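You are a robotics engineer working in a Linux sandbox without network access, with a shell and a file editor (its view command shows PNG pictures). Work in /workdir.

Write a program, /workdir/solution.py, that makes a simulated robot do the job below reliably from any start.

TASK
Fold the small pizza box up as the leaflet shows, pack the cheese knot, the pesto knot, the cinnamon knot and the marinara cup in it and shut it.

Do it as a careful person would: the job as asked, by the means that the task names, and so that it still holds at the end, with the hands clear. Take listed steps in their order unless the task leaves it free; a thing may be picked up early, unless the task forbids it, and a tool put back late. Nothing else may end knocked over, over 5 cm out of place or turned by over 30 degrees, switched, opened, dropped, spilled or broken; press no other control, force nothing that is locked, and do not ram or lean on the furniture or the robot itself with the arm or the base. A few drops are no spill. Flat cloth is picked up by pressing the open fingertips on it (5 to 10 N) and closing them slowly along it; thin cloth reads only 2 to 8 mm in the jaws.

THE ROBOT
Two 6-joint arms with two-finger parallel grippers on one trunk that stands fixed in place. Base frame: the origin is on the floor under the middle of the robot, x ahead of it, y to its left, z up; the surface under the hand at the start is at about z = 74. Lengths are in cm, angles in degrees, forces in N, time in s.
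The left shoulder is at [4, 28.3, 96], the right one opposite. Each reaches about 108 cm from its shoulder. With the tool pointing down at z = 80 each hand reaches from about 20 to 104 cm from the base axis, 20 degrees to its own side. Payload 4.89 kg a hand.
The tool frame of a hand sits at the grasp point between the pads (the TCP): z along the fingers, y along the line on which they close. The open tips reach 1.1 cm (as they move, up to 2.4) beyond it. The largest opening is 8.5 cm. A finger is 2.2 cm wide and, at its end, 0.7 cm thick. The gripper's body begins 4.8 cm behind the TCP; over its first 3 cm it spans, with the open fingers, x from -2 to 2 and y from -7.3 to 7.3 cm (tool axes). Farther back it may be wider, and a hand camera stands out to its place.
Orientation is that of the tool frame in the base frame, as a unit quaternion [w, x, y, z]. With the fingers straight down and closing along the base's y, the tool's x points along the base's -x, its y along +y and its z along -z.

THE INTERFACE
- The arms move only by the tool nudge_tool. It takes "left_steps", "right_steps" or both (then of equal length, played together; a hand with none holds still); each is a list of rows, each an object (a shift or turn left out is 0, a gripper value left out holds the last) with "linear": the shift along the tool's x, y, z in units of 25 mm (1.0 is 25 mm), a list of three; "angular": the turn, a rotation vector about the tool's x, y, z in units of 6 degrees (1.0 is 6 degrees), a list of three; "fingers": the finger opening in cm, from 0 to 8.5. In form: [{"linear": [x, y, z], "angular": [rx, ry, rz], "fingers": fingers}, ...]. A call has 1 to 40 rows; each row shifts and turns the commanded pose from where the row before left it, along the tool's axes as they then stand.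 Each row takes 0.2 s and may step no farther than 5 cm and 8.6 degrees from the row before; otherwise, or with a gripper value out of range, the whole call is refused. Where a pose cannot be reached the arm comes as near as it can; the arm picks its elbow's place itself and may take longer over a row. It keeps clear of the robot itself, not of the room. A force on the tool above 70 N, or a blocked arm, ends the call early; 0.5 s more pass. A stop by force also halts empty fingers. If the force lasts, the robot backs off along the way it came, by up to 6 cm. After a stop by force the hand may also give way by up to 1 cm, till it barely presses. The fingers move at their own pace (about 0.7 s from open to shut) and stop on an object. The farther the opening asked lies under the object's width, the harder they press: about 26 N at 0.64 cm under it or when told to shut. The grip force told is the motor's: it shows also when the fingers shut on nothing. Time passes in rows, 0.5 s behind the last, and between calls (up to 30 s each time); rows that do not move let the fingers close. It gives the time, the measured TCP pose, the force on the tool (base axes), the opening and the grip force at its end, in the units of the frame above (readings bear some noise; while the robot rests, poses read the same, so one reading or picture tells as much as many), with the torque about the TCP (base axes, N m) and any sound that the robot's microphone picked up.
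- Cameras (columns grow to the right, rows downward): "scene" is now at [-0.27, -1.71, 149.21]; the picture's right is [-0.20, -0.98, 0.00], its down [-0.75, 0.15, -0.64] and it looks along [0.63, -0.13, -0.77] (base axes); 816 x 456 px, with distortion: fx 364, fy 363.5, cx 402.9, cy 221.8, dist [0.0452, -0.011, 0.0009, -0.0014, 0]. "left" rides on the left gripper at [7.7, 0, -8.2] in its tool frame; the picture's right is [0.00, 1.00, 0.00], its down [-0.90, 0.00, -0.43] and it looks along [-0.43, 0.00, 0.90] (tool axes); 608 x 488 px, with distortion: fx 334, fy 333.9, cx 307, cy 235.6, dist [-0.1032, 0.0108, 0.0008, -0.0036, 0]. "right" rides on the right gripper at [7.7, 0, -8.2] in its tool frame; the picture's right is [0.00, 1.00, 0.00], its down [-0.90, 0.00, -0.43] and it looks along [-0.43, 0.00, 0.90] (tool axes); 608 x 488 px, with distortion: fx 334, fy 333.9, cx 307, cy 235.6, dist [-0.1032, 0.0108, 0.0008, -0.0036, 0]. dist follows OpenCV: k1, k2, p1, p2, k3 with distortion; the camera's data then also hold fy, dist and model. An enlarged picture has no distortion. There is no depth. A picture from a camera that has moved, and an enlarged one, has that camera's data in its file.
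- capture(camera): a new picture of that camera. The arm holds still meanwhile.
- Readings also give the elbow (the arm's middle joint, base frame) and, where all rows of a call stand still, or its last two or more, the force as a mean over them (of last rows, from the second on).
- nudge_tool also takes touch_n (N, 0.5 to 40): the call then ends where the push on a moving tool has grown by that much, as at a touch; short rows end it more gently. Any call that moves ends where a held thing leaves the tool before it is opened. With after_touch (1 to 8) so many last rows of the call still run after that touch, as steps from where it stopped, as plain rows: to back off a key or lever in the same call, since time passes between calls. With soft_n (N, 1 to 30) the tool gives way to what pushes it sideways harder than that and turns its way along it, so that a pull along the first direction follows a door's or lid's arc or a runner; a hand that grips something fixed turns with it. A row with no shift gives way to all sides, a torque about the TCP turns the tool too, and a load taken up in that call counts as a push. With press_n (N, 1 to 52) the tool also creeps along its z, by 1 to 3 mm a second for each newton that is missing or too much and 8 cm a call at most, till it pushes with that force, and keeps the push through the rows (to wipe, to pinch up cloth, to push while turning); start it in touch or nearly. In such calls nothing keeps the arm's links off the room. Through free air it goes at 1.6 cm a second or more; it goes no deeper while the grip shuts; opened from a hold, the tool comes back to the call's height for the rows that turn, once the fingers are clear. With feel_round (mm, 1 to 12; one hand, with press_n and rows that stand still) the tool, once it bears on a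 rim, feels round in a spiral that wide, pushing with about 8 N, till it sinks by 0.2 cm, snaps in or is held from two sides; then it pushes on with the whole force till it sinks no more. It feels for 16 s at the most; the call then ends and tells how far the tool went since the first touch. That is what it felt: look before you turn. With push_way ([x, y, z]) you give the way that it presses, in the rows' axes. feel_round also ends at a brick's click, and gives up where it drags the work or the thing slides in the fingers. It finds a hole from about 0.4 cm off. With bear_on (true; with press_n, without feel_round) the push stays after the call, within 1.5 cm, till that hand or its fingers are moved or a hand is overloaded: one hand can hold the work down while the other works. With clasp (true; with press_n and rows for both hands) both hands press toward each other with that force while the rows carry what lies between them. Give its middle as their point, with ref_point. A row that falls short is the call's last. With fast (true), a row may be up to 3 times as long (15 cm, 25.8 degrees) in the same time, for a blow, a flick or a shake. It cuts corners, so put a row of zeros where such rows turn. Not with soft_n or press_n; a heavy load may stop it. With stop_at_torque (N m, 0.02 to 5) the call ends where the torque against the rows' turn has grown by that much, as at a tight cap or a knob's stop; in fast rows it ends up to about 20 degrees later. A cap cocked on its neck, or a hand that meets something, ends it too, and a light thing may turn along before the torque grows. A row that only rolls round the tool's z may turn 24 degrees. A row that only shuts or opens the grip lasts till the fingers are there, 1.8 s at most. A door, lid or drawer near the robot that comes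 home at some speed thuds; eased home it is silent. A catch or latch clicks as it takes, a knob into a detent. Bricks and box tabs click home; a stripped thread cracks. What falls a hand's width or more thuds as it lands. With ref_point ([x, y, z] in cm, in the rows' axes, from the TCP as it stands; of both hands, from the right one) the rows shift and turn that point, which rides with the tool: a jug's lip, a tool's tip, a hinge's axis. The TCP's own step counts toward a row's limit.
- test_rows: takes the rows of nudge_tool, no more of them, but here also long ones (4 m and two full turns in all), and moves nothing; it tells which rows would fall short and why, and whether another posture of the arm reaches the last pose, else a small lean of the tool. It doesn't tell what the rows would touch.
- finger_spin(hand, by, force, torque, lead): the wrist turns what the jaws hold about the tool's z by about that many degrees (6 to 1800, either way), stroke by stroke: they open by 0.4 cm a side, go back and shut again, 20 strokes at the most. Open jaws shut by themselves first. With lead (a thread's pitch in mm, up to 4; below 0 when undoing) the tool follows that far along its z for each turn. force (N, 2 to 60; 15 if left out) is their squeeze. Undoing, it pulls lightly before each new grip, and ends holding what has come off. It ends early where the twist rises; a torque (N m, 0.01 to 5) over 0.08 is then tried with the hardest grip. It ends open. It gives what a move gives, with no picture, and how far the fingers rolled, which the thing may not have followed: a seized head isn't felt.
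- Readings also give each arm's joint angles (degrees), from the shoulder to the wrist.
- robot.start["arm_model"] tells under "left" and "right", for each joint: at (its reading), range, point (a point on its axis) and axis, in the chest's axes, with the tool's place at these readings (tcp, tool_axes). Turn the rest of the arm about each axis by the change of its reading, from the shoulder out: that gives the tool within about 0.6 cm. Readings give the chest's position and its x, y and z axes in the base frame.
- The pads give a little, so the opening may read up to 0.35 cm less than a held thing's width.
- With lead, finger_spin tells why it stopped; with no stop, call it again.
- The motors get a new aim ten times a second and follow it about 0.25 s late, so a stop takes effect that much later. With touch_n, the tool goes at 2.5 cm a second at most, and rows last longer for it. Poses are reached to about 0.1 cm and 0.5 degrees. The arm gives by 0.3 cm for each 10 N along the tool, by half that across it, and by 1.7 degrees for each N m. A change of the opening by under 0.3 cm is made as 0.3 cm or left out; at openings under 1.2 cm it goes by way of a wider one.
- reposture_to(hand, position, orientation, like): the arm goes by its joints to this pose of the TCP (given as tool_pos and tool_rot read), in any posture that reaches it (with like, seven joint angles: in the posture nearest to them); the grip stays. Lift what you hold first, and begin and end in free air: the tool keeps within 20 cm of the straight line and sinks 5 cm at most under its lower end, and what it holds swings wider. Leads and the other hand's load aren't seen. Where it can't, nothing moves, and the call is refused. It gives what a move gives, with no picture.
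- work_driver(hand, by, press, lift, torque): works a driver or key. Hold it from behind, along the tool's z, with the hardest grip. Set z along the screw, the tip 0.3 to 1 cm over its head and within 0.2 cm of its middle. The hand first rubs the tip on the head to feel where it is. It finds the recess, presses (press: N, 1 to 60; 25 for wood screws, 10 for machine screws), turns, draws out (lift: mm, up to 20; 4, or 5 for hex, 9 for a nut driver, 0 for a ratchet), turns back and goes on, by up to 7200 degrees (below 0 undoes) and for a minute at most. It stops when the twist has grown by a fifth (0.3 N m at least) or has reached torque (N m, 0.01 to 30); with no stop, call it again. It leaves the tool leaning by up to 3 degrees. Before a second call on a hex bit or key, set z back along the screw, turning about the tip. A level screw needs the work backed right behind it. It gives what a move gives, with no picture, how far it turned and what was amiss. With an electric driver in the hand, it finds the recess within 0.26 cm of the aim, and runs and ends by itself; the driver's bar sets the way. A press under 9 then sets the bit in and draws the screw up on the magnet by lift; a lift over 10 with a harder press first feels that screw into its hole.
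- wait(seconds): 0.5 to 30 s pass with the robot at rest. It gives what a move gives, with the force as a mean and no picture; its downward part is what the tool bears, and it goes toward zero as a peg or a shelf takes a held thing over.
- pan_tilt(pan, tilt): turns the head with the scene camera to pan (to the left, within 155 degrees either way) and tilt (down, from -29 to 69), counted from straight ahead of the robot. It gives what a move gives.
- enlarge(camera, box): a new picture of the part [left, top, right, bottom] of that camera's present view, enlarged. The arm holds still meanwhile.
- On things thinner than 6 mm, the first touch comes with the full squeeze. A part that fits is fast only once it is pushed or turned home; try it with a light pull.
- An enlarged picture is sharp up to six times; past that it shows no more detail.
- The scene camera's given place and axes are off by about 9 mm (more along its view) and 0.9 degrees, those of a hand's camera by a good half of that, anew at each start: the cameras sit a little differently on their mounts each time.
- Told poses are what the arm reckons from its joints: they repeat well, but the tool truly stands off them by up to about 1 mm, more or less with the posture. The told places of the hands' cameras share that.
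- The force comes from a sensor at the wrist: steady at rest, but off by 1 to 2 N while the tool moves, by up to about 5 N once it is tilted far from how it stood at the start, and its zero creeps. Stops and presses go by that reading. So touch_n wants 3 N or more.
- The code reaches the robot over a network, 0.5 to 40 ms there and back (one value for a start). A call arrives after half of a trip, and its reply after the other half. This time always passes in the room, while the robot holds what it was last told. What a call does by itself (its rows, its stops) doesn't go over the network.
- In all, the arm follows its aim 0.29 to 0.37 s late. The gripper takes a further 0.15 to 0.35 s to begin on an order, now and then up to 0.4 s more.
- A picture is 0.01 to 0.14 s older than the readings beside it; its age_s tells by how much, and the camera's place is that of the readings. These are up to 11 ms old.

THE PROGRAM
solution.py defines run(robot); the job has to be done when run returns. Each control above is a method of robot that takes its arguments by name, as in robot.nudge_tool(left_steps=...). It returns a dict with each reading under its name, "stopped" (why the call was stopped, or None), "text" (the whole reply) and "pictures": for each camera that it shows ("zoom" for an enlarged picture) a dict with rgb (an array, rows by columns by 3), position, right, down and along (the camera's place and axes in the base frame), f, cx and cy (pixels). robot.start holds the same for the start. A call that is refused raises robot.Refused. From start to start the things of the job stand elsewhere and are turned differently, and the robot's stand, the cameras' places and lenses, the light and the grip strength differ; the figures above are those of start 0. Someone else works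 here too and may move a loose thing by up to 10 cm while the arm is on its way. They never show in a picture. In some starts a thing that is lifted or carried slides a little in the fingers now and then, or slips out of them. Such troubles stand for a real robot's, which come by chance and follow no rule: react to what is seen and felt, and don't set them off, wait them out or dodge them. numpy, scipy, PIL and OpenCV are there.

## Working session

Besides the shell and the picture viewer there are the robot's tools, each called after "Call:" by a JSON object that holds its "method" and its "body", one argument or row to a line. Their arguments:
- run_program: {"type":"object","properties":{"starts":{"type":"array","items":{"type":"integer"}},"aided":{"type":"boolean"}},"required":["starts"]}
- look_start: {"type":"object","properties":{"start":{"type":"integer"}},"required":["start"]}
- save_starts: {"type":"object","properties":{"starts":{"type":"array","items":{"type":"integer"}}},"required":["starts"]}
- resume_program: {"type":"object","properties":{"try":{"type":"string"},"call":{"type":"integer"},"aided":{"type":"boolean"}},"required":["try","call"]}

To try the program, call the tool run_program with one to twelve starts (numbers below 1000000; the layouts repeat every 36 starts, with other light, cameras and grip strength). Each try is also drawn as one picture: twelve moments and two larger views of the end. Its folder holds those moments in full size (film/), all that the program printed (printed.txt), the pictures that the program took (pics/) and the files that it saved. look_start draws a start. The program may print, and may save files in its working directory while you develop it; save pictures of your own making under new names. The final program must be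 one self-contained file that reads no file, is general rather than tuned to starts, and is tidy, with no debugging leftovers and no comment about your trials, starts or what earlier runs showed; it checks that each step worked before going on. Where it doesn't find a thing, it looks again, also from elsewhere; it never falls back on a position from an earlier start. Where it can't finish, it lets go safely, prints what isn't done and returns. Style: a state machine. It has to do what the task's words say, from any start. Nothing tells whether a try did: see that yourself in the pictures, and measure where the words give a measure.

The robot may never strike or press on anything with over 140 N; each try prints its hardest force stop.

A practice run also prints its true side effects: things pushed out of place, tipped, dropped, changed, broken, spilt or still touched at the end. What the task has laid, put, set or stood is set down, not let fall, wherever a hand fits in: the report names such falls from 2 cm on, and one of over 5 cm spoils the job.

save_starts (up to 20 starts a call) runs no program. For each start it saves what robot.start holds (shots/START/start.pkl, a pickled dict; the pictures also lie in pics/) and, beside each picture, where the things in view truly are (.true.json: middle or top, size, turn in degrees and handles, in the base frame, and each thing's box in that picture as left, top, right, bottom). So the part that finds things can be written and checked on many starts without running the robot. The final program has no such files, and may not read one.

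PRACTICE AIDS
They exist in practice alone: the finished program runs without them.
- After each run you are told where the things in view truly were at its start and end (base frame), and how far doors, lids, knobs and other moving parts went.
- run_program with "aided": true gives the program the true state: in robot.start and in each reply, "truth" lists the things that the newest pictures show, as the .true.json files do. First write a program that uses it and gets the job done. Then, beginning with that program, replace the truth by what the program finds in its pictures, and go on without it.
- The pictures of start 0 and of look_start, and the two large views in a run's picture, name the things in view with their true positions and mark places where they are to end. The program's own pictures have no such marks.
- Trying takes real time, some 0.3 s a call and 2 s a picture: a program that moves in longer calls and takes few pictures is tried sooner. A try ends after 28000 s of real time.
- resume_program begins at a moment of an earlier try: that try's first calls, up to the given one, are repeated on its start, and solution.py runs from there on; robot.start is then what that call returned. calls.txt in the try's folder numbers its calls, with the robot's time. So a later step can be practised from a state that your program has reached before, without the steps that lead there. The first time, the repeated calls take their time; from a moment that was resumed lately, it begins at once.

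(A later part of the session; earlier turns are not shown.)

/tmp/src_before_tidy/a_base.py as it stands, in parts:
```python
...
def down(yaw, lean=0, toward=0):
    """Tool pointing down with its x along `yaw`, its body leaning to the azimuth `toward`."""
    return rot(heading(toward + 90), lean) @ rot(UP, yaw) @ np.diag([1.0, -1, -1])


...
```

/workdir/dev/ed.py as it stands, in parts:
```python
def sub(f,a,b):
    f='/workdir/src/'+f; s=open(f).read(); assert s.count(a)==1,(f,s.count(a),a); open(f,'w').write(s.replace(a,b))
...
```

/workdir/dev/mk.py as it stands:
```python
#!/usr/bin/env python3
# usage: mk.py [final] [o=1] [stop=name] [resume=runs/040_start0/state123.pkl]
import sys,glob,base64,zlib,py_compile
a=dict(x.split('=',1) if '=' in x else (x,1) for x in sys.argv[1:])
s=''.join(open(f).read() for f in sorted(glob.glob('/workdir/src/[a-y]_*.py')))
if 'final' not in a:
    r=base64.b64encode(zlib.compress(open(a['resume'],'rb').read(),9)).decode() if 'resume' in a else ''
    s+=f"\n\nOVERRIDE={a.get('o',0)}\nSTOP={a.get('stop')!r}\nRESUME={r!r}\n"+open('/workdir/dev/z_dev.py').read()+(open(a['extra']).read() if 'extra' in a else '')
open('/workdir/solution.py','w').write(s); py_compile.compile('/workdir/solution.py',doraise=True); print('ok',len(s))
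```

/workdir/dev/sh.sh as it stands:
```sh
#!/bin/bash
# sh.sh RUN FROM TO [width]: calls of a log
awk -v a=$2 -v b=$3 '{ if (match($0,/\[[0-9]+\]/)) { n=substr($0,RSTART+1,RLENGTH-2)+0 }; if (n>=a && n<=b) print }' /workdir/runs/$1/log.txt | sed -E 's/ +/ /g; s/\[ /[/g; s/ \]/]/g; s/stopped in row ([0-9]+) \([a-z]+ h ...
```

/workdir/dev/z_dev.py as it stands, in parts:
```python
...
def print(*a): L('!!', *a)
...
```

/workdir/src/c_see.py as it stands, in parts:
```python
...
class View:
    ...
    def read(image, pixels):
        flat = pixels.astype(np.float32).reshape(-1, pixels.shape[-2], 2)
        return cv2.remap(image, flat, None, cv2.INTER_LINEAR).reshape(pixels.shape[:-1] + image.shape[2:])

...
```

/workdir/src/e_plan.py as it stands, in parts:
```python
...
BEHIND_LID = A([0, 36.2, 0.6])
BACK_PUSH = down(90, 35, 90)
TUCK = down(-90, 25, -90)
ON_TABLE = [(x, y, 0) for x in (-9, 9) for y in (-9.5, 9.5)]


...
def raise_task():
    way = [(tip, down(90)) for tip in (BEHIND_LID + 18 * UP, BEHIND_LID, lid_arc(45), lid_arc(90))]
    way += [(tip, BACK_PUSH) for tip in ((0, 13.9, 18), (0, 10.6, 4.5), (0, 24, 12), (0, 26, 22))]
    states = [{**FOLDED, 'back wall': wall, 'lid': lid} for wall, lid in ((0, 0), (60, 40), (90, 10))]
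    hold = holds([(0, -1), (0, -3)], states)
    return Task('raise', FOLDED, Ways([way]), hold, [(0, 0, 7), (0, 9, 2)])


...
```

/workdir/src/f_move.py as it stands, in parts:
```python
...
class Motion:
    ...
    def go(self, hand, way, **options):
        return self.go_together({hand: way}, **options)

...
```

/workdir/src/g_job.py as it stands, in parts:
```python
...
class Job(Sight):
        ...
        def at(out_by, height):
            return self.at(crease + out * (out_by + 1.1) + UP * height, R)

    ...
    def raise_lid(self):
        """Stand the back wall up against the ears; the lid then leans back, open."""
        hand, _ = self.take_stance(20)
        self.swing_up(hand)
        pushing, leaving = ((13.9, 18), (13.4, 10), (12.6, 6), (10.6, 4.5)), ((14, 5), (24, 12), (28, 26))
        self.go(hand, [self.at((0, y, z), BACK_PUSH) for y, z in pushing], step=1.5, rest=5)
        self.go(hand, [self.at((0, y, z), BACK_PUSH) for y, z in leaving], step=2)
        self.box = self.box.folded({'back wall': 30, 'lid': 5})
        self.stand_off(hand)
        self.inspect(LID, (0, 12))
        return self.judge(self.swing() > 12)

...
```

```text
truly, at the start (base frame, cm): small pizza box middle [82.4, -22.7, 74.1], turned -157.0 degrees; cheese knot middle [53.3, 14.8, 75.7], turned -50.0 degrees; small pizza box inside top [82.5, -22.9, 74.3], turned -157.0 degrees; pesto knot middle [58.7, 8.4, 75.7], turned 0.0 degrees; cinnamon knot middle [59.7, 20.2, 75.7], turned 50.0 degrees; marinara cup middle [65.1, 13.8, 75.7], turned -50.0 degrees; small pizza box right side middle [71.6, -27.3, 74.1], turned to -0.0 degrees (shut 90.0, open 0.0); small pizza box right front ear middle [66.8, -16.0, 74.1], turned to -0.0 degrees (shut 90.0, open 0.0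); small pizza box right back ear middle [76.4, -38.5, 74.1], turned to 0.0 degrees (shut 90.0, open 0.0); order tray middle [59.2, 14.3, 74.6], turned -50.0 degrees; small pizza box front wall middle [77.6, -11.4, 74.1], turned to -0.0 degrees (shut 90.0, open 0.0); small pizza box back wall middle [87.2, -34.0, 74.1], turned to -0.0 degrees (shut 90.0, open 0.0); small pizza box wall top middle [76.5, -8.8, 74.1], turned to -0.0 degrees (shut 90.0, open 0.0); small pizza box inner wall middle [75.4, -6.2, 74.1], turned to -0.0 degrees (shut 90.0, open 0.0); small pizza box right lid wing middle [82.0, -49.2, 74.1], turned to 0.0 degrees (shut 90.0, open 0.0); small pizza box lid middle [91.7, -44.7, 74.1], turned to -0.0 degrees (shut 90.0, open 0.0)
truly, at the end (base frame, cm): small pizza box middle [76.8, -7.3, 74.1], turned -176.0 degrees; cheese knot middle [73.6, -11.0, 75.6], turned -21.0 degrees; small pizza box inside top [76.8, -7.4, 74.3], turned -176.0 degrees; pesto knot middle [80.4, -10.5, 75.6], turned -13.0 degrees; cinnamon knot middle [73.2, -4.2, 75.6], turned 59.0 degrees; marinara cup middle [80.1, -3.6, 75.6], turned -56.0 degrees; small pizza box wall top middle [76.2, 2.1, 79.3], turned to 88.2 degrees (shut 90.0, open 0.0); small pizza box front wall middle [76.2, 2.4, 76.7], turned to 89.4 degrees (shut 90.0, open 0.0); small pizza box inner wall middle [76.2, 1.7, 76.8], turned to 90.9 degrees (shut 90.0, open 0.0); small pizza box lid flap middle [76.3, 1.3, 76.5], turned to 88.4 degrees (shut 90.0, open 0.0); small pizza box lid middle [76.8, -7.7, 78.9], turned to 91.8 degrees (shut 90.0, open 0.0); small pizza box right lid wing middle [68.1, -8.0, 76.9], turned to 90.5 degrees (shut 90.0, open 0.0); small pizza box right side middle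 [67.7, -7.8, 76.7], turned to 89.9 degrees (shut 90.0, open 0.0); small pizza box right back ear middle [71.1, -16.9, 76.7], turned to 91.8 degrees (shut 90.0, open 0.0); order tray middle [59.2, 14.3, 74.6], turned -50.0 degrees; small pizza box back wall middle [77.4, -16.9, 76.7], turned to 90.2 degrees (shut 90.0, open 0.0)
truly, parts that move: small pizza box right side turns from 90 (shut) to 0 (open) degrees: -0 at the start, -0 to 153.7 on the way, 89.9 at the end; small pizza box right front ear turns from 90 (shut) to 0 (open) degrees: -0 at the start, -54.8 to 160.3 on the way, 89.6 at the end; small pizza box right back ear turns from 90 (shut) to 0 (open) degrees: 0 at the start, -54.7 to 162.9 on the way, 91.8 at the end; small pizza box front wall turns from 90 (shut) to 0 (open) degrees: -0 at the start, -0 to 90.5 on the way, 89.4 at the end; small pizza box back wall turns from 90 (shut) to 0 (open) degrees: -0 at the start, -0.1 to 90.5 on the way, 90.2 at the end; small pizza box wall top turns from 90 (shut) to 0 (open) degrees: -0 at the start, -0 to 97.3 on the way, 88.2 at the end; small pizza box inner wall turns from 90 (shut) to 0 (open) degrees: -0 at the start, -0 to 109.1 on the way, 90.9 at the end; small pizza box right lid wing turns from 90 (shut) to 0 (open) degrees: 0 at the start, 0 to 156.4 on the way, 90.5 at the end

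start 207: the program ran to its end; ended at 1092 s after 456 calls; force stops 0; side effects: none; picture: runs/058_start207/film.png
truly, at the start (base frame, cm): small pizza box middle [71.4, -18.3, 74.1], turned -161.0 degrees; cheese knot middle [55.0, 6.8, 75.7], turned 53.0 degrees; small pizza box inside top [71.5, -18.5, 74.3], turned -161.0 degrees; pesto knot middle [60.0, 13.5, 75.7], turned 103.0 degrees; cinnamon knot middle [48.3, 11.8, 75.7], turned 153.0 degrees; marinara cup middle [53.3, 18.5, 75.7], turned 53.0 degrees; small pizza box right side middle [60.4, -22.2, 74.1], turned to 0.0 degrees (shut 90.0, open 0.0); small pizza box right front ear middle [56.3, -10.6, 74.1], turned to 0.0 degrees (shut 90.0, open 0.0); box leaflet middle [95.4, 17.9, 87.3], turned -38.0 degrees; small pizza box right back ear middle [64.4, -33.6, 74.1], turned to 0.0 degrees (shut 90.0, open 0.0); small pizza box front wall middle [67.4, -6.8, 74.1], turned to -0.0 degrees (shut 90.0, open 0.0); small pizza box wall top middle [66.5, -4.0, 74.1], turned to -0.0 degrees (shut 90.0, open 0.0); order tray middle [54.2, 12.7, 74.6], turned 53.0 degrees; small pizza box inner wall middle [65.5, -1.3, 74.1], turned to -0.0 degrees (shut 90.0, open 0.0); small pizza box back wall middle [75.4, -29.9, 74.1], turned to -0.0 degrees (shut 90.0, open 0.0); small pizza box right lid wing middle [69.3, -44.7, 74.1], turned to 0.0 degrees (shut 90.0, open 0.0)
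truly, at the end (base frame, cm): small pizza box middle [64.5, -10.8, 74.1], turned -143.0 degrees; cheese knot middle [64.0, -15.8, 75.6], turned 61.0 degrees; small pizza box inside top [64.6, -10.9, 74.3], turned -143.0 degrees; pesto knot middle [69.4, -11.7, 75.6], turned 108.0 degrees; cinnamon knot middle [59.9, -10.3, 75.6], turned 160.0 degrees; marinara cup middle [65.0, -6.3, 75.6], turned 55.0 degrees; small pizza box wall top middle [58.9, -3.3, 79.2], turned to 90.7 degrees (shut 90.0, open 0.0); small pizza box front wall middle [58.7, -3.1, 76.7], turned to 89.4 degrees (shut 90.0, open 0.0); small pizza box lid flap middle [59.4, -4.0, 77.1], turned to 87.4 degrees (shut 90.0, open 0.0); small pizza box inner wall middle [59.1, -3.6, 76.7], turned to 88.5 degrees (shut 90.0, open 0.0); small pizza box lid middle [64.9, -11.3, 79.2], turned to 92.3 degrees (shut 90.0, open 0.0); order tray middle [54.2, 12.7, 74.6], turned 53.0 degrees; small pizza box left lid wing middle [71.6, -5.9, 77.2], turned to 91.8 degrees (shut 90.0, open 0.0); small pizza box left side middle [71.8, -5.3, 76.7], turned to 90.5 degrees (shut 90.0, open 0.0); small pizza box left back ear middle [75.1, -14.4, 76.7], turned to 91.8 degrees (shut 90.0, open 0.0); small pizza box back wall middle [70.4, -18.6, 76.7], turned to 87.7 degrees (shut 90.0, open 0.0)
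truly, parts that move: small pizza box right side turns from 90 (shut) to 0 (open) degrees: 0 at the start, 0 to 156.5 on the way, 89.8 at the end; small pizza box right front ear turns from 90 (shut) to 0 (open) degrees: 0 at the start, -63.7 to 162.1 on the way, 89.6 at the end; small pizza box right back ear turns from 90 (shut) to 0 (open) degrees: 0 at the start, -63.7 to 163.7 on the way, 91.3 at the end; small pizza box front wall turns from 90 (shut) to 0 (open) degrees: -0 at the start, -0.1 to 90.5 on the way, 89.4 at the end; small pizza box wall top turns from 90 (shut) to 0 (open) degrees: -0 at the start, -0.1 to 97.5 on the way, 90.7 at the end; small pizza box inner wall turns from 90 (shut) to 0 (open) degrees: -0 at the start, -0 to 109.3 on the way, 88.5 at the end; small pizza box back wall turns from 90 (shut) to 0 (open) degrees: -0 at the start, -0.2 to 90.6 on the way, 87.7 at the end; small pizza box right lid wing turns from 90 (shut) to 0 (open) degrees: 0 at the start, 0 to 157.8 on the way, 91.5 at the end

start 208: the program ran to its end; ended at 1171 s after 492 calls; force stops 0; side effects: none; picture: runs/058_start208/film.png
truly, at the start (base frame, cm): small pizza box middle [75.1, -15.4, 74.1], turned -157.0 degrees; cheese knot middle [53.3, 8.2, 75.7], turned 105.0 degrees; small pizza box inside top [75.1, -15.6, 74.3], turned -157.0 degrees; pesto knot middle [51.1, 16.3, 75.7], turned 155.0 degrees; cinnamon knot middle [45.2, 6.0, 75.7], turned -155.0 degrees; marinara cup middle [43.0, 14.2, 75.7], turned 105.0 degrees; box leaflet middle [87.8, 12.0, 87.3], turned -42.0 degrees; small pizza box right front ear middle [59.5, -8.8, 74.1], turned to -0.0 degrees (shut 90.0, open 0.0); small pizza box right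 side middle [64.3, -20.0, 74.1], turned to 0.0 degrees (shut 90.0, open 0.0); order tray middle [48.1, 11.2, 74.6], turned 105.0 degrees; small pizza box right back ear middle [69.1, -31.2, 74.1], turned to 0.0 degrees (shut 90.0, open 0.0); small pizza box front wall middle [70.2, -4.2, 74.1], turned to -0.0 degrees (shut 90.0, open 0.0); small pizza box wall top middle [69.1, -1.5, 74.1], turned to -0.0 degrees (shut 90.0, open 0.0); small pizza box inner wall middle [68.0, 1.1, 74.1], turned to 0.0 degrees (shut 90.0, open 0.0); small pizza box back wall middle [79.9, -26.6, 74.1], turned to -0.0 degrees (shut 90.0, open 0.0); small pizza box left front ear middle [81.0, 0.5, 74.1], turned to -0.0 degrees (shut 90.0, open 0.0)
truly, at the end (base frame, cm): small pizza box inside top [68.6, -11.1, 74.3], turned -159.0 degrees; small pizza box lid middle [68.8, -11.5, 78.9], turned to 93.6 degrees (shut 90.0, open 0.0); small pizza box wall top middle [65.3, -2.1, 79.3], turned to 89.1 degrees (shut 90.0, open 0.0); small pizza box right lid wing middle [60.6, -14.3, 76.9], turned to 91.1 degrees (shut 90.0, open 0.0); small pizza box right side middle [60.0, -14.1, 76.7], turned to 90.2 degrees (shut 90.0, open 0.0); small pizza box inner wall middle [65.4, -2.5, 76.8], turned to 90.1 degrees (shut 90.0, open 0.0); small pizza box lid flap middle [65.6, -2.9, 76.5], turned to 86.3 degrees (shut 90.0, open 0.0); small pizza box front wall middle [65.2, -1.8, 76.7], turned to 89.4 degrees (shut 90.0, open 0.0); small pizza box back wall middle [72.0, -20.0, 76.7], turned to 88.4 degrees (shut 90.0, open 0.0); small pizza box left lid wing middle [76.8, -8.2, 76.9], turned to 90.5 degrees (shut 90.0, open 0.0); small pizza box left side middle [77.1, -7.7, 76.7], turned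 to 90.5 degrees (shut 90.0, open 0.0); box leaflet middle [87.8, 12.0, 87.3], turned -42.0 degrees; order tray middle [48.1, 11.2, 74.6], turned 105.0 degrees
truly, parts that move: small pizza box right front ear turns from 90 (shut) to 0 (open) degrees: -0 at the start, -67.1 to 158.8 on the way, 89.6 at the end; small pizza box right side turns from 90 (shut) to 0 (open) degrees: 0 at the start, 0 to 157.5 on the way, 90.2 at the end; small pizza box right back ear turns from 90 (shut) to 0 (open) degrees: 0 at the start, -67.1 to 162.8 on the way, 91.7 at the end; small pizza box front wall turns from 90 (shut) to 0 (open) degrees: -0 at the start, -0 to 90.6 on the way, 89.4 at the end; small pizza box wall top turns from 90 (shut) to 0 (open) degrees: -0 at the start, -0 to 97.3 on the way, 89.1 at the end; small pizza box inner wall turns from 90 (shut) to 0 (open) degrees: 0 at the start, 0 to 109.3 on the way, 90.1 at the end; small pizza box back wall turns from 90 (shut) to 0 (open) degrees: -0 at the start, -2.2 to 90.5 on the way, 88.4 at the end; small pizza box left front ear turns from 90 (shut) to 0 (open) degrees: -0 at the start, -70 to 164.7 on the way, 89.6 at the end

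start 209: the program ran to its end; ended at 1112 s after 461 calls; force stops 0; side effects: none; picture: runs/058_start209/film.png
truly, at the start (base frame, cm): small pizza box middle [86.1, -20.6, 74.1], turned 43.0 degrees; cheese knot middle [37.8, 20.0, 75.7], turned -51.0 degrees; small pizza box inside top [86.0, -20.5, 74.3], turned 43.0 degrees; pesto knot middle [43.1, 13.5, 75.7], turned -1.0 degrees; cinnamon knot middle [44.4, 25.3, 75.7], turned 49.0 degrees; marinara cup middle [49.6, 18.8, 75.7], turned -51.0 degrees; order tray middle [43.7, 19.4, 74.6], turned -51.0 degrees; small pizza box left back ear middle [69.3, -19.7, 74.1], turned to 0.0 degrees (shut 90.0, open 0.0); small pizza box left lid wing middle [61.7, -10.2, 74.1], turned to 0.0 degrees (shut 90.0, open 0.0); small pizza box lid flap middle [62.1, 5.1, 74.1], turned to 0.0 degrees (shut 90.0, open 0.0); small pizza box left side middle [77.5, -28.6, 74.1], turned to 0.0 degrees (shut 90.0, open 0.0); small pizza box back wall middle [77.8, -11.7, 74.1], turned to -0.0 degrees (shut 90.0, open 0.0); small pizza box lid middle [69.8, -3.1, 74.1], turned to 0.0 degrees (shut 90.0, open 0.0); small pizza box right lid wing middle [77.4, 4.4, 74.1], turned to 0.0 degrees (shut 90.0, open 0.0); small pizza box left front ear middle [85.9, -37.6, 74.1], turned to -0.0 degrees (shut 90.0, open 0.0); box leaflet middle [94.9, 14.5, 87.3], turned -36.0 degrees
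truly, at the end (base frame, cm): small pizza box middle [69.7, -10.2, 74.1], turned -176.0 degrees; cheese knot middle [66.5, -14.1, 75.6], turned -63.0 degrees; small pizza box inside top [69.7, -10.3, 74.3], turned -176.0 degrees; pesto knot middle [73.2, -13.2, 75.6], turned 10.0 degrees; cinnamon knot middle [65.9, -7.1, 75.6], turned 61.0 degrees; marinara cup middle [72.6, -6.6, 75.6], turned -55.0 degrees; small pizza box wall top middle [69.0, -0.8, 79.3], turned to 88.4 degrees (shut 90.0, open 0.0); small pizza box front wall middle [69.0, -0.5, 76.7], turned to 89.4 degrees (shut 90.0, open 0.0); small pizza box lid flap middle [69.1, -1.7, 77.3], turned to 87.9 degrees (shut 90.0, open 0.0); small pizza box inner wall middle [69.0, -1.2, 76.8], turned to 90.8 degrees (shut 90.0, open 0.0); small pizza box lid middle [69.8, -10.9, 79.3], turned to 91.8 degrees (shut 90.0, open 0.0); small pizza box right lid wing middle [61.0, -11.1, 77.3], turned to 89.8 degrees (shut 90.0, open 0.0); small pizza box right side middle [60.6, -10.9, 76.7], turned to 90.3 degrees (shut 90.0, open 0.0); small pizza box right back ear middle [64.1, -19.8, 76.7], turned to 92.7 degrees (shut 90.0, open 0.0); small pizza box back wall middle [70.4, -19.9, 76.7], turned to 87.8 degrees (shut 90.0, open 0.0); small pizza box left lid wing middle [78.4, -9.9, 77.3], turned to 89.8 degrees (shut 90.0, open 0.0)
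truly, parts that move: small pizza box left back ear turns from 90 (shut) to 0 (open) degrees: 0 at the start, -68 to 165.7 on the way, 93.1 at the end; small pizza box left lid wing turns from 90 (shut) to 0 (open) degrees: 0 at the start, 0 to 155.1 on the way, 89.8 at the end; small pizza box lid flap turns from 90 (shut) to 0 (open) degrees: 0 at the start, 0 to 121.7 on the way, 87.9 at the end; small pizza box left side turns from 90 (shut) to 0 (open) degrees: 0 at the start, 0 to 157.7 on the way, 90.6 at the end; small pizza box back wall turns from 90 (shut) to 0 (open) degrees: -0 at the start, -0.3 to 90.6 on the way, 87.8 at the end; small pizza box lid turns from 90 (shut) to 0 (open) degrees: 0 at the start, -1.5 to 91.8 on the way, 91.8 at the end; small pizza box right lid wing turns from 90 (shut) to 0 (open) degrees: 0 at the start, 0 to 154.9 on the way, 89.8 at the end; small pizza box left front ear turns from 90 (shut) to 0 (open) degrees: -0 at the start, -68.1 to 164 on the way, 89.6 at the end

start 210: the program ran to its end; ended at 1147 s after 489 calls; force stops 0; side effects: none; picture: runs/058_start210/film.png
truly, at the start (base frame, cm): small pizza box middle [44.9, -64.5, 74.1], turned -171.0 degrees; cheese knot middle [41.7, -21.6, 75.7], turned 33.0 degrees; small pizza box inside top [44.9, -64.7, 74.3], turned -171.0 degrees; pesto knot middle [48.8, -17.0, 75.7], turned 83.0 degrees; cinnamon knot middle [37.1, -14.5, 75.7], turned 133.0 degrees; marinara cup middle [44.2, -10.0, 75.7], turned 33.0 degrees; small pizza box wall top middle [42.5, -49.6, 74.1], turned to -0.0 degrees (shut 90.0, open 0.0); small pizza box inner wall middle [42.1, -46.8, 74.1], turned to -0.0 degrees (shut 90.0, open 0.0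); small pizza box front wall middle [43.0, -52.4, 74.1], turned to -0.0 degrees (shut 90.0, open 0.0); small pizza box left front ear middle [54.5, -50.6, 74.1], turned to -0.0 degrees (shut 90.0, open 0.0); small pizza box right front ear middle [31.4, -54.2, 74.1], turned to -0.0 degrees (shut 90.0, open 0.0); order tray middle [42.9, -15.8, 74.6], turned 33.0 degrees; small pizza box left side middle [56.5, -62.7, 74.1], turned to 0.0 degrees (shut 90.0, open 0.0); small pizza box right side middle [33.3, -66.3, 74.1], turned to 0.0 degrees (shut 90.0, open 0.0); small pizza box back wall middle [46.8, -76.6, 74.1], turned to -0.0 degrees (shut 90.0, open 0.0); box leaflet middle [77.1, -52.2, 87.3], turned -103.0 degrees
truly, at the end (base frame, cm): small pizza box middle [43.6, -48.8, 74.1], turned 157.0 degrees; cheese knot middle [38.9, -51.0, 75.6], turned 45.0 degrees; small pizza box inside top [43.5, -49.0, 74.3], turned 157.0 degrees; pesto knot middle [45.2, -53.5, 75.6], turned 72.0 degrees; cinnamon knot middle [41.8, -44.7, 75.6], turned 123.0 degrees; marinara cup middle [48.0, -47.4, 75.6], turned 36.0 degrees; small pizza box wall top middle [47.3, -40.3, 79.2], turned to 91.1 degrees (shut 90.0, open 0.0); small pizza box front wall middle [47.4, -40.0, 76.7], turned to 89.5 degrees (shut 90.0, open 0.0); small pizza box inner wall middle [47.1, -40.6, 76.7], turned to 88.1 degrees (shut 90.0, open 0.0); small pizza box lid flap middle [47.0, -41.0, 76.5], turned to 85.9 degrees (shut 90.0, open 0.0); small pizza box lid middle [43.3, -49.5, 78.9], turned to 94.0 degrees (shut 90.0, open 0.0); small pizza box left lid wing middle [51.4, -52.6, 76.9], turned to 91.4 degrees (shut 90.0, open 0.0); small pizza box left side middle [52.0, -52.5, 76.7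], turned to 90.4 degrees (shut 90.0, open 0.0); small pizza box left back ear middle [45.8, -59.7, 76.7], turned to 93.4 degrees (shut 90.0, open 0.0); small pizza box back wall middle [39.8, -57.8, 76.7], turned to 88.0 degrees (shut 90.0, open 0.0); order tray middle [42.9, -15.8, 74.6], turned 33.0 degrees
truly, parts that move: small pizza box wall top turns from 90 (shut) to 0 (open) degrees: -0 at the start, -0.1 to 97.4 on the way, 91.1 at the end; small pizza box inner wall turns from 90 (shut) to 0 (open) degrees: -0 at the start, -0 to 100.1 on the way, 88.1 at the end; small pizza box front wall turns from 90 (shut) to 0 (open) degrees: -0 at the start, -0 to 90.5 on the way, 89.5 at the end; small pizza box left front ear turns from 90 (shut) to 0 (open) degrees: -0 at the start, -70.9 to 165.4 on the way, 89.6 at the end; small pizza box right front ear turns from 90 (shut) to 0 (open) degrees: -0 at the start, -73.5 to 161.2 on the way, 89.6 at the end; small pizza box left side turns from 90 (shut) to 0 (open) degrees: 0 at the start, 0 to 158.6 on the way, 90.4 at the end; small pizza box right side turns from 90 (shut) to 0 (open) degrees: 0 at the start, 0 to 159.4 on the way, 91.2 at the end; small pizza box back wall turns from 90 (shut) to 0 (open) degrees: -0 at the start, -2 to 90.5 on the way, 88 at the end

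start 211: the program ran to its end; ended at 1094 s after 458 calls; force stops 0; side effects: none; picture: runs/058_start211/film.png
truly, at the start (base frame, cm): small pizza box middle [39.2, -57.2, 74.1], turned 158.0 degrees; cheese knot middle [57.3, -19.5, 75.7], turned 101.0 degrees; small pizza box inside top [39.1, -57.4, 74.3], turned 158.0 degrees; pesto knot middle [55.8, -11.2, 75.7], turned 151.0 degrees; cinnamon knot middle [49.1, -21.1, 75.7], turned -159.0 degrees; marinara cup middle [47.5, -12.8, 75.7], turned 101.0 degrees; small pizza box left side middle [50.0, -61.7, 74.1], turned to -0.0 degrees (shut 90.0, open 0.0); small pizza box front wall middle [43.9, -45.9, 74.1], turned to -0.0 degrees (shut 90.0, open 0.0); small pizza box right side middle [28.4, -52.8, 74.1], turned to 0.0 degrees (shut 90.0, open 0.0); small pizza box wall top middle [45.0, -43.2, 74.1], turned to -0.0 degrees (shut 90.0, open 0.0); small pizza box back wall middle [34.6, -68.5, 74.1], turned to -0.0 degrees (shut 90.0, open 0.0); small pizza box left front ear middle [54.7, -50.3, 74.1], turned to -0.0 degrees (shut 90.0, open 0.0); small pizza box inner wall middle [46.0, -40.6, 74.1], turned to 0.0 degrees (shut 90.0, open 0.0); small pizza box right front ear middle [33.0, -41.5, 74.1], turned to -0.0 degrees (shut 90.0, open 0.0); small pizza box left back ear middle [45.4, -72.9, 74.1], turned to 0.0 degrees (shut 90.0, open 0.0); order tray middle [52.4, -16.1, 74.6], turned 101.0 degrees
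truly, at the end (base frame, cm): small pizza box middle [41.5, -52.0, 74.1], turned 161.0 degrees; cheese knot middle [37.0, -54.4, 75.6], turned 93.0 degrees; small pizza box inside top [41.4, -52.2, 74.3], turned 161.0 degrees; pesto knot middle [43.5, -56.6, 75.6], turned 145.0 degrees; cinnamon knot middle [39.3, -47.9, 75.6], turned -166.0 degrees; marinara cup middle [46.0, -50.2, 75.6], turned 94.0 degrees; small pizza box wall top middle [44.6, -43.2, 79.2], turned to 92.9 degrees (shut 90.0, open 0.0); small pizza box front wall middle [44.7, -42.9, 76.7], turned to 89.5 degrees (shut 90.0, open 0.0); small pizza box lid flap middle [44.3, -44.0, 77.1], turned to 87.4 degrees (shut 90.0, open 0.0); small pizza box inner wall middle [44.4, -43.5, 76.7], turned to 86.3 degrees (shut 90.0, open 0.0); small pizza box lid middle [41.2, -52.7, 79.2], turned to 92.3 degrees (shut 90.0, open 0.0); small pizza box left lid wing middle [49.5, -55.2, 77.2], turned to 90.7 degrees (shut 90.0, open 0.0); small pizza box left side middle [50.1, -55.0, 76.7], turned to 90.8 degrees (shut 90.0, open 0.0); small pizza box left back ear middle [44.3, -62.8, 76.7], turned to 92.0 degrees (shut 90.0, open 0.0); small pizza box back wall middle [38.2, -61.2, 76.7], turned to 87.7 degrees (shut 90.0, open 0.0); order tray middle [52.4, -16.1, 74.6], turned 101.0 degrees
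truly, parts that move: small pizza box left side turns from 90 (shut) to 0 (open) degrees: -0 at the start, -0 to 157.9 on the way, 90.8 at the end; small pizza box front wall turns from 90 (shut) to 0 (open) degrees: -0 at the start, -0.7 to 90.5 on the way, 89.5 at the end; small pizza box right side turns from 90 (shut) to 0 (open) degrees: 0 at the start, 0 to 159.2 on the way, 89.9 at the end; small pizza box wall top turns from 90 (shut) to 0 (open) degrees: -0 at the start, -0.1 to 97.9 on the way, 92.9 at the end; small pizza box back wall turns from 90 (shut) to 0 (open) degrees: -0 at the start, -0.9 to 90.5 on the way, 87.7 at the end; small pizza box left front ear turns from 90 (shut) to 0 (open) degrees: -0 at the start, -68.5 to 165 on the way, 89.6 at the end; small pizza box inner wall turns from 90 (shut) to 0 (open) degrees: 0 at the start, 0 to 103.2 on the way, 86.3 at the end; small pizza box right front ear turns from 90 (shut) to 0 (open) degrees: -0 at the start, -72.8 to 162.5 on the way, 89.6 at the end
```

```bash
cd /workdir; ls runs/058_start204; ls runs/058_start204/pics | tail -12; head -5 runs/058_start204/calls.txt | cut -c1-300; grep -n -i "reach\|stopped" runs/058_start204/calls.txt | cut -c1-250 | head -20
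```

```text
calls.txt
film
film.png
pics
printed.txt
solution.py
523_left.json
523_left.png
525_left.json
525_left.png
539_left.json
539_left.png
542_left.json
542_left.png
543_right.json
543_right.png
562_left.json
562_left.png
1 1.9 s nudge_tool
2 3.2 s nudge_tool
3 3.2 s capture
4 4.8 s nudge_tool
5 4.8 s capture
```

```bash
cd /workdir && python3 dev/mk.py o=0
```

```text
ok 102941
```

Call:
{"method": "run_program", "body": {
  "starts": [204,205],
  "aided": true
}}

```text
start 204: the program ran to its end; ended at 1148 s after 464 calls; force stops 0; side effects: none; picture: runs/059_start204/film.png
truly, at the start (base frame, cm): small pizza box middle [73.1, -15.2, 74.1], turned -143.0 degrees; cheese knot middle [64.0, 18.0, 75.7], turned 143.0 degrees; small pizza box inside top [73.2, -15.3, 74.3], turned -143.0 degrees; pesto knot middle [57.4, 23.1, 75.7], turned -167.0 degrees; cinnamon knot middle [59.0, 11.3, 75.7], turned -117.0 degrees; marinara cup middle [52.3, 16.4, 75.7], turned 143.0 degrees; small pizza box right side middle [63.7, -22.2, 74.1], turned to 0.0 degrees (shut 90.0, open 0.0); small pizza box right front ear middle [56.4, -12.4, 74.1], turned to -0.0 degrees (shut 90.0, open 0.0); small pizza box right back ear middle [71.0, -31.9, 74.1], turned to 0.0 degrees (shut 90.0, open 0.0); small pizza box front wall middle [65.8, -5.4, 74.1], turned to -0.0 degrees (shut 90.0, open 0.0); small pizza box wall top middle [64.0, -3.1, 74.1], turned to -0.0 degrees (shut 90.0, open 0.0); order tray middle [58.2, 17.2, 74.6], turned 143.0 degrees; box leaflet middle [94.7, 18.8, 87.3], turned -55.0 degrees; small pizza box inner wall middle [62.3, -0.8, 74.1], turned to 0.0 degrees (shut 90.0, open 0.0); small pizza box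 back wall middle [80.4, -25.0, 74.1], turned to -0.0 degrees (shut 90.0, open 0.0); small pizza box right lid wing middle [79.1, -41.0, 74.1], turned to 0.0 degrees (shut 90.0, open 0.0)
truly, at the end (base frame, cm): small pizza box inside top [76.3, 0.7, 74.3], turned -165.0 degrees; small pizza box lid middle [76.5, 0.3, 79.2], turned to 92.3 degrees (shut 90.0, open 0.0); small pizza box right lid wing middle [68.0, -1.6, 77.2], turned to 90.5 degrees (shut 90.0, open 0.0); small pizza box wall top middle [73.9, 10.0, 79.2], turned to 90.6 degrees (shut 90.0, open 0.0); small pizza box right side middle [67.5, -1.4, 76.7], turned to 90.1 degrees (shut 90.0, open 0.0); small pizza box lid flap middle [74.1, 9.2, 77.0], turned to 87.6 degrees (shut 90.0, open 0.0); small pizza box right back ear middle [72.6, -9.7, 76.7], turned to 90.7 degrees (shut 90.0, open 0.0); small pizza box inner wall middle [74.0, 9.6, 76.7], turned to 88.6 degrees (shut 90.0, open 0.0); small pizza box front wall middle [73.8, 10.3, 76.7], turned to 89.4 degrees (shut 90.0, open 0.0); small pizza box back wall middle [78.8, -8.5, 76.7], turned to 88.1 degrees (shut 90.0, open 0.0); small pizza box left lid wing middle [84.7, 2.8, 77.2], turned to 91.5 degrees (shut 90.0, open 0.0); small pizza box left side middle [85.2, 3.2, 76.7], turned to 89.7 degrees (shut 90.0, open 0.0); order tray middle [58.2, 17.2, 74.6], turned 143.0 degrees; box leaflet middle [94.7, 18.8, 87.3], turned -55.0 degrees
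truly, parts that move: small pizza box right side turns from 90 (shut) to 0 (open) degrees: 0 at the start, 0 to 155.6 on the way, 90.1 at the end; small pizza box right front ear turns from 90 (shut) to 0 (open) degrees: -0 at the start, -60.7 to 162.3 on the way, 89.6 at the end; small pizza box right back ear turns from 90 (shut) to 0 (open) degrees: 0 at the start, -60.7 to 160.8 on the way, 90.7 at the end; small pizza box front wall turns from 90 (shut) to 0 (open) degrees: -0 at the start, -0.1 to 90.5 on the way, 89.4 at the end; small pizza box wall top turns from 90 (shut) to 0 (open) degrees: -0 at the start, -0 to 97.5 on the way, 90.6 at the end; small pizza box inner wall turns from 90 (shut) to 0 (open) degrees: 0 at the start, 0 to 98.7 on the way, 88.6 at the end; small pizza box back wall turns from 90 (shut) to 0 (open) degrees: -0 at the start, -0.1 to 90.5 on the way, 88.1 at the end; small pizza box right lid wing turns from 90 (shut) to 0 (open) degrees: 0 at the start, 0 to 155.9 on the way, 90.5 at the end

start 205: the program ran to its end; ended at 1122 s after 477 calls; force stops 0; side effects: none; picture: runs/059_start205/film.png
truly, at the start (base frame, cm): small pizza box middle [81.5, -0.8, 74.1], turned -160.0 degrees; cheese knot middle [53.4, 21.1, 75.7], turned -11.0 degrees; small pizza box inside top [81.5, -1.0, 74.3], turned -160.0 degrees; pesto knot middle [61.7, 19.5, 75.7], turned 39.0 degrees; cinnamon knot middle [55.0, 29.3, 75.7], turned 89.0 degrees; marinara cup middle [63.2, 27.7, 75.7], turned -11.0 degrees; order tray middle [58.3, 24.4, 74.6], turned -11.0 degrees; small pizza box right side middle [70.5, -4.8, 74.1], turned to 0.0 degrees (shut 90.0, open 0.0); small pizza box right front ear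 middle [66.3, 6.7, 74.1], turned to -0.0 degrees (shut 90.0, open 0.0); small pizza box right back ear middle [74.7, -16.3, 74.1], turned to 0.0 degrees (shut 90.0, open 0.0); small pizza box inner wall middle [75.3, 16.1, 74.1], turned to -0.0 degrees (shut 90.0, open 0.0); small pizza box wall top middle [76.3, 13.4, 74.1], turned to -0.0 degrees (shut 90.0, open 0.0); small pizza box front wall middle [77.2, 10.7, 74.1], turned to -0.0 degrees (shut 90.0, open 0.0)
truly, at the end (base frame, cm): small pizza box inside top [76.8, 1.1, 74.3], turned -159.0 degrees; small pizza box lid middle [76.9, 0.7, 78.9], turned to 93.7 degrees (shut 90.0, open 0.0); small pizza box wall top middle [73.4, 10.0, 79.3], turned to 89.7 degrees (shut 90.0, open 0.0); small pizza box right lid wing middle [68.7, -2.1, 76.9], turned to 90.4 degrees (shut 90.0, open 0.0); small pizza box right side middle [68.2, -2.0, 76.7], turned to 90.3 degrees (shut 90.0, open 0.0); small pizza box inner wall middle [73.5, 9.7, 76.7], turned to 89.5 degrees (shut 90.0, open 0.0); small pizza box lid flap middle [73.6, 9.3, 76.5], turned to 86.1 degrees (shut 90.0, open 0.0); small pizza box back wall middle [80.2, -7.8, 76.7], turned to 88.3 degrees (shut 90.0, open 0.0); small pizza box front wall middle [73.2, 10.4, 76.7], turned to 89.4 degrees (shut 90.0, open 0.0); small pizza box left lid wing middle [84.9, 4.0, 76.9], turned to 90.5 degrees (shut 90.0, open 0.0); small pizza box left side middle [85.2, 4.6, 76.7], turned to 90.4 degrees (shut 90.0, open 0.0); order tray middle [58.3, 24.4, 74.6], turned -11.0 degrees; box leaflet middle [104.7, 20.3, 87.3], turned -35.0 degrees
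truly, parts that move: small pizza box right side turns from 90 (shut) to 0 (open) degrees: 0 at the start, 0 to 156.9 on the way, 90.3 at the end; small pizza box right front ear turns from 90 (shut) to 0 (open) degrees: -0 at the start, -65.2 to 164.1 on the way, 89.6 at the end; small pizza box right back ear turns from 90 (shut) to 0 (open) degrees: 0 at the start, -65.2 to 168.9 on the way, 95.3 at the end; small pizza box inner wall turns from 90 (shut) to 0 (open) degrees: -0 at the start, -0 to 109.1 on the way, 89.5 at the end; small pizza box wall top turns from 90 (shut) to 0 (open) degrees: -0 at the start, -0 to 97.2 on the way, 89.7 at the end; small pizza box front wall turns from 90 (shut) to 0 (open) degrees: -0 at the start, -0 to 90.5 on the way, 89.4 at the end; small pizza box back wall turns from 90 (shut) to 0 (open) degrees: -0 at the start, -0.1 to 90.6 on the way, 88.3 at the end; small pizza box right lid wing turns from 90 (shut) to 0 (open) degrees: 0 at the start, 0 to 156 on the way, 90.4 at the end
```

```bash
cd /workdir && python3 dev/br.py 059 | cut -c1-330; python3 - <<'EOF'
exec(open('dev/ed.py').read())
sub('e_plan.py', '''BACK_PUSH = down(90, 35, 90)
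''', '''BACK_PUSH = down(90, 35, 90)
TO_BACK_WALL = ((0, 13.9, 18), (0, 13.4, 10), (0, 12.6, 6), (0, 10.6, 4.5))
FROM_BACK_WALL = ((0, 14, 5), (0, 24, 12), (0, 28, 26))
''')
sub('e_plan.py', '''    way += [(tip, BACK_PUSH) for tip in ((0, 13.9, 18), (0, 10.6, 4.5), (0, 24, 12), (0, 26, 22))]
''', '''    way += [(tip, BACK_PUSH) for tip in TO_BACK_WALL + FROM_BACK_WALL]
''')
sub('g_job.py', '''        pushing, leaving = ((13.9, 18), (13.4, 10), (12.6, 6), (10.6, 4.5)), ((14, 5), (24, 12), (28, 26))
        self.go(hand, [self.at((0, y, z), BACK_PUSH) for y, z in pushing], step=1.5, rest=5)
        self.go(hand, [self.at((0, y, z), BACK_PUSH) for y, z in leaving], step=2)
''', '''        self.go(hand, [self.at(tip, BACK_PUSH) for tip in TO_BACK_WALL], step=1.5, rest=5)
        self.go(hand, [self.at(tip, BACK_PUSH) for tip in FROM_BACK_WALL], step=2)
''')
EOF
OMP_NUM_THREADS=1 python3 dev/mock.py 044 045 046 047 048 049 050 051 059 > /tmp/mock_all.txt 2>&1; grep -c "^0" /tmp/mock_all.txt; grep -v "^0.* s@[0-9]* calls" /tmp/mock_all.txt | cut -c1-200; grep "^0" /tmp/mock_all.txt | sed -E 's/^([^ ]+) .* l@[0-9]+ (.*) calls.*/\1 \2/; s/@[0-9]+//g' | awk '{n=$1; $1=""; a[$0]=a[$0]" "substr(n,10)} END{for(k in a) print k" :"a[k]}'
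```

```text
059_start204 ls@26 /@51 rs@62 rfe@86 lbe@104 lfe@121 rbe@139 /@156 fw@165 iw@189 flap@228 lw@253 /@279 rw@289 lift@314 raise@331 ck@347 pk@373 ck@401 mc@424 shut@441 == END t=1148.3 calls 464 cpu 21 [  76.3    0.9 -165. ] FW=89 WT=91 IW=89 BW=88 LID=92 FLAP=88 RS=90 RW=90 RFE=90 RBE=91
059_start205 rs@24 /@49 ls@59 rfe@83 lfe@101 rbe@119 lbe@137 fw@155 <crease front: the box gives way> fw@175 iw@199 /@237 rw@248 lw@272 /@297 flap@308 lift@332 raise@349 ck@365 pk@394 ck@417 mc@439 shut@454 == END t=1122.1 calls 477 cpu 21 [  76.7    1.3 -159. ] FW=89 WT=90 IW=90 BW=88 LID=94 FLAP=86 RS=90 RW=90 RFE=90 RBE=95
45
   BAD left back ear right slack -0.3 gap 5.2 [-14.39   9.02   2.2 ] ['mapstar', 'one', 'run', 'fold_ear', 'go', 'go_together']
   BAD left back ear right slack -0.2 gap 5.2 [-14.39   9.02   2.2 ] ['mapstar', 'one', 'run', 'fold_ear', 'go', 'go_together']
 r ck pk ck mc SLIDE s : 20 33
 r SLIDE ck pk ck mc s : 101
 SLIDE r ck pk ck mc s : 26
 r ck pk ck mc s : 0 13 2 29 4 30 29 1 10 11 14 15 16 17 18 5 6 8 9 19 21 22 24 27 28 32 34 35 102 103 74 75 76 77 79 81 82 95 204 89 205
```

```bash
cd /workdir && dev/sh.sh 059_start205 156 186 190
```

```text
 ~ [156] inspect err [0.14 -0.15 -0.09] LBE 91/92
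 ~ judge left back ear ok
 [157] r n32 tip [3.27 9.58 12.01] F [-0.4 0.27 0.2] | [69.9 -9.5 -137.] RS=90 RFE=93 RBE=96 LS=91 LFE=91 LBE=92
 [158] l n8 tip [-0.02 -22.02 11.99] F [-0.7 -0.66 0.8] | [69.9 -9.5 -137.] RS=90 RFE=93 RBE=96 LFE=91 LBE=92
 ~ [160] locate err [0.14 -0.06 -0.71] 
 [161] r n4 tip [-0.02 4.05 2.03] F [0.1 0.71 0.7] | [69.9 -9.5 -137.] RS=90 RFE=93 RBE=96 LS=91 LFE=91 LBE=92
 [162] r n8 tip [-0.01 4.05 0.79] F [0.1 0.57 1.6] TOUCH6 | [69.9 -9.5 -137.] RS=90 RFE=93 RBE=96 LS=91 LFE=91 LBE=92
 [163] r n7 tip [-0. 4.07 0.74] F [2.2 -10.44 32.7] | [70. -9.5 -137.] RS=90 RFE=93 RBE=96 LS=91 LFE=91 LBE=92
 [164] l n4 tip [0.02 -22.24 0.62] F [-1.2 -0.77 0.6] | [70. -9.6 -137.] RS=90 RFE=93 RBE=96 LS=91 LFE=91 LBE=92
 [165] l n3 tip [0.02 -22.24 0.63] F [-1.3 -1.06 0.7] | [70. -9.6 -137.] RS=90 RFE=93 RBE=96 LS=91 LFE=91 LBE=92
 [166] l n2 tip [0.02 -21.73 0.03] F [-0.2 -0.44 1.2] | [70. -9.6 -137.] RS=90 RFE=93 RBE=96 LS=91 LFE=91 LBE=92
 [167] l n9 tip [-0.01 -21.01 0.05] F [-0.1 -12.54 5.5] | [70.2 -9.8 -137.] RS=90 RFE=93 RBE=96 LS=91 LFE=91 LBE=92
 [168] l n3 tip [-0. -20.99 0.05] F [-0.6 -11.85 5.6] | [70.2 -9.8 -137.] RS=90 RFE=93 RBE=96 LS=91 LFE=91 LBE=92
 [169] l n3 tip [0. -20.87 0.04] F [-0.4 -12.41 2.7] | [70.3 -9.9 -137.] RS=90 RFE=93 RBE=96 LS=91 LFE=91 LBE=92
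 [170] l n3 tip [0. -20.84 0.04] F [-0.5 -13.12 2.7] | [70.3 -9.9 -137.] RS=90 RFE=93 RBE=96 LS=91 LFE=91 LBE=92
 [171] l n3 tip [0.01 -20.82 0.04] F [-0.4 -12.69 2.8] | [70.3 -9.9 -137.] RS=90 RFE=93 RBE=96 LS=91 LFE=91 LBE=92
!! crease front: the box gives way
 [172] l n6 tip [0.02 -20.27 12.05] F [-0.1 -0.79 -0.2] | [70.3 -9.9 -137.] RS=90 RFE=93 RBE=96 LS=91 LFE=91 LBE=92
 [173] r n4 tip [0.13 4.28 1.14] F [-0.0 0.57 0.1] | [70.1 -9.9 -137.] RS=90 RFE=93 RBE=96 LS=91 LFE=91 LBE=92
 [174] r n7 tip [3.33 9.77 12.14] F [-0.5 0.33 -0.7] | [70.1 -9.9 -137.] RS=90 RFE=93 RBE=96 LFE=91 LBE=92
 [175] r n9 tip [-3.74 4.92 25.59] F [0.4 1.51 -0.5] op 8.48 gf 0.0 | [70.1 -9.9 -137.] RS=90 RFE=93 RBE=96 LS=91 LFE=91 LBE=92
 ~ [176] inspect err [0.14 -0.18 0.08] FW 2/0 WT 1/0 IW 0/1
== [175] crease_front front wall box [69.88 -9.86 -136.92]
 [177] r n9 tip [3.3 9.51 12.1] F [-0.9 0.75 -0.3] | [70.1 -9.9 -137.] RS=90 RFE=93 RBE=96 LFE=91 LBE=92
 [178] l n2 tip [-0.01 -22. 12.] F [0.0 -0.28 0.] | [70.1 -9.9 -137.] RS=90 RFE=93 RBE=96 LFE=91 LBE=92
 ~ [180] locate err [0.22 -0.21 -0.6] 
 [181] r n4 tip [0.01 3.96 1.98] F [-0.1 0.84 0.3] | [70.1 -9.9 -137.] RS=90 RFE=93 RBE=96 LS=91 LFE=91 LBE=92
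 [182] r n8 tip [0.02 3.92 0.78] F [-0.5 0.54 1.3] TOUCH7 | [70.1 -9.9 -137.] RS=90 RFE=93 RBE=96 LS=91 LFE=91 LBE=92
 [183] r n7 tip [0.02 4.03 0.77] F [3.9 -9.94 34.8] | [70.2 -9.9 -137.] RS=90 RFE=93 RBE=96 LS=91 LFE=91 LBE=92
 [184] l n5 tip [0.08 -22.27 0.61] F [-0.2 0.34 1.1] | [70.3 -10. -137.] RS=90 RFE=93 RBE=96 LS=91 LFE=91 LBE=92
 [185] l n3 tip [0.08 -22.27 0.62] F [-0.2 -0.01 1.1] | [70.3 -10. -137.] RS=90 RFE=93 RBE=96 LS=91 LFE=91 LBE=92
 [186] l n2 tip [-0. -21.66 0.06] F [0.0 0.07 1.3] | [70.3 -10. -137.] RS=90 RFE=93 RBE=96 LS=91 LFE=91 LBE=92
```

```bash
cd /workdir && grep -h "^!!" runs/*/log.txt | sed -E 's/[0-9.]+//g' | cut -c1-90 | sort | uniq -c | sort -rn | head -30; for d in runs/0[45]*/; do python3 - "$d" <<'EOF'
import sys,re
try: L=[l for l in open(sys.argv[1]+'log.txt') if l.startswith('== [') or 'judge' in l or l.startswith('!!')]
except: sys.exit()
for a,b in zip(L,L[1:]):
    if ' pack ' in a and ' pack ' in b: print(sys.argv[1],a.strip()[:50],'|',b.strip()[:50])
EOF
done
```

```text
     90 !! find blank: the blank is not to be seen
     42 !! slide box: there is no place for the next step
     15 !! slide box: there is no free way for the arms
     15 !! roll front: the edge is not felt where it should be
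     15 !! fold ear: the fingers found nothing to press on
      9 !! fold panel: stopped in row  (right hand): the force on the tool passed its limit at  N 
      7 !! there is nothing between the fingers
      6 !! crease front: the box is not where it was
      6 !! Not done: right side, left side, right front ear, left front ear, right back ear, left 
      4 !! shut: the box is not where it was
      4 !! raise lid: the box is not where it was
      3 !! fold panel: stopped in row  (left hand): the force on the tool passed its limit at  N (
      2 !! roll front: something is in the way of the fingers
      2 !! pack: there is nothing between the fingers
      2 !! Not done: left wing, lift, raise, cheese knot, pesto knot, cinnamon knot, marinara cup,
      2 !! Not done: front, right wing, left wing, flap, lift, raise, cheese knot, pesto knot, cin
      1 !! slide box: an arm fell short of its pose
      1 !! recover: stopped in row  (right hand): the force on the tool passed its limit at  N (th
      1 !! fold panel: the edge is not felt where it should be
      1 !! fold panel: an arm fell short of its pose
      1 !! crease front: the box gives way
      1 !! crease front: stopped in row  (right hand): the force on the tool passed its limit at  
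      1 !! crease front: an arm fell short of its pose
      1 !! Not done: shut
      1 !! Not done: right front ear, right back ear, left back ear, front, right wing, left wing,
      1 !! Not done: right front ear, left front ear, front wall, inner wall, right wing, left win
      1 !! Not done: marinara cup, shut
      1 !! Not done: front wall, inner wall, right wing, left wing, flap, lift, raise, cheese knot
runs/046_start10/ == [444] t=1066.0 pack marinara cup box [ 62.64 -2 | == [448] t=1071.1 pack marinara cup box [ 62.64 -2
runs/046_start14/ == [461] t=1048.2 pack marinara cup box [  62.78   | == [463] t=1052.8 pack marinara cup box [  62.78  
```

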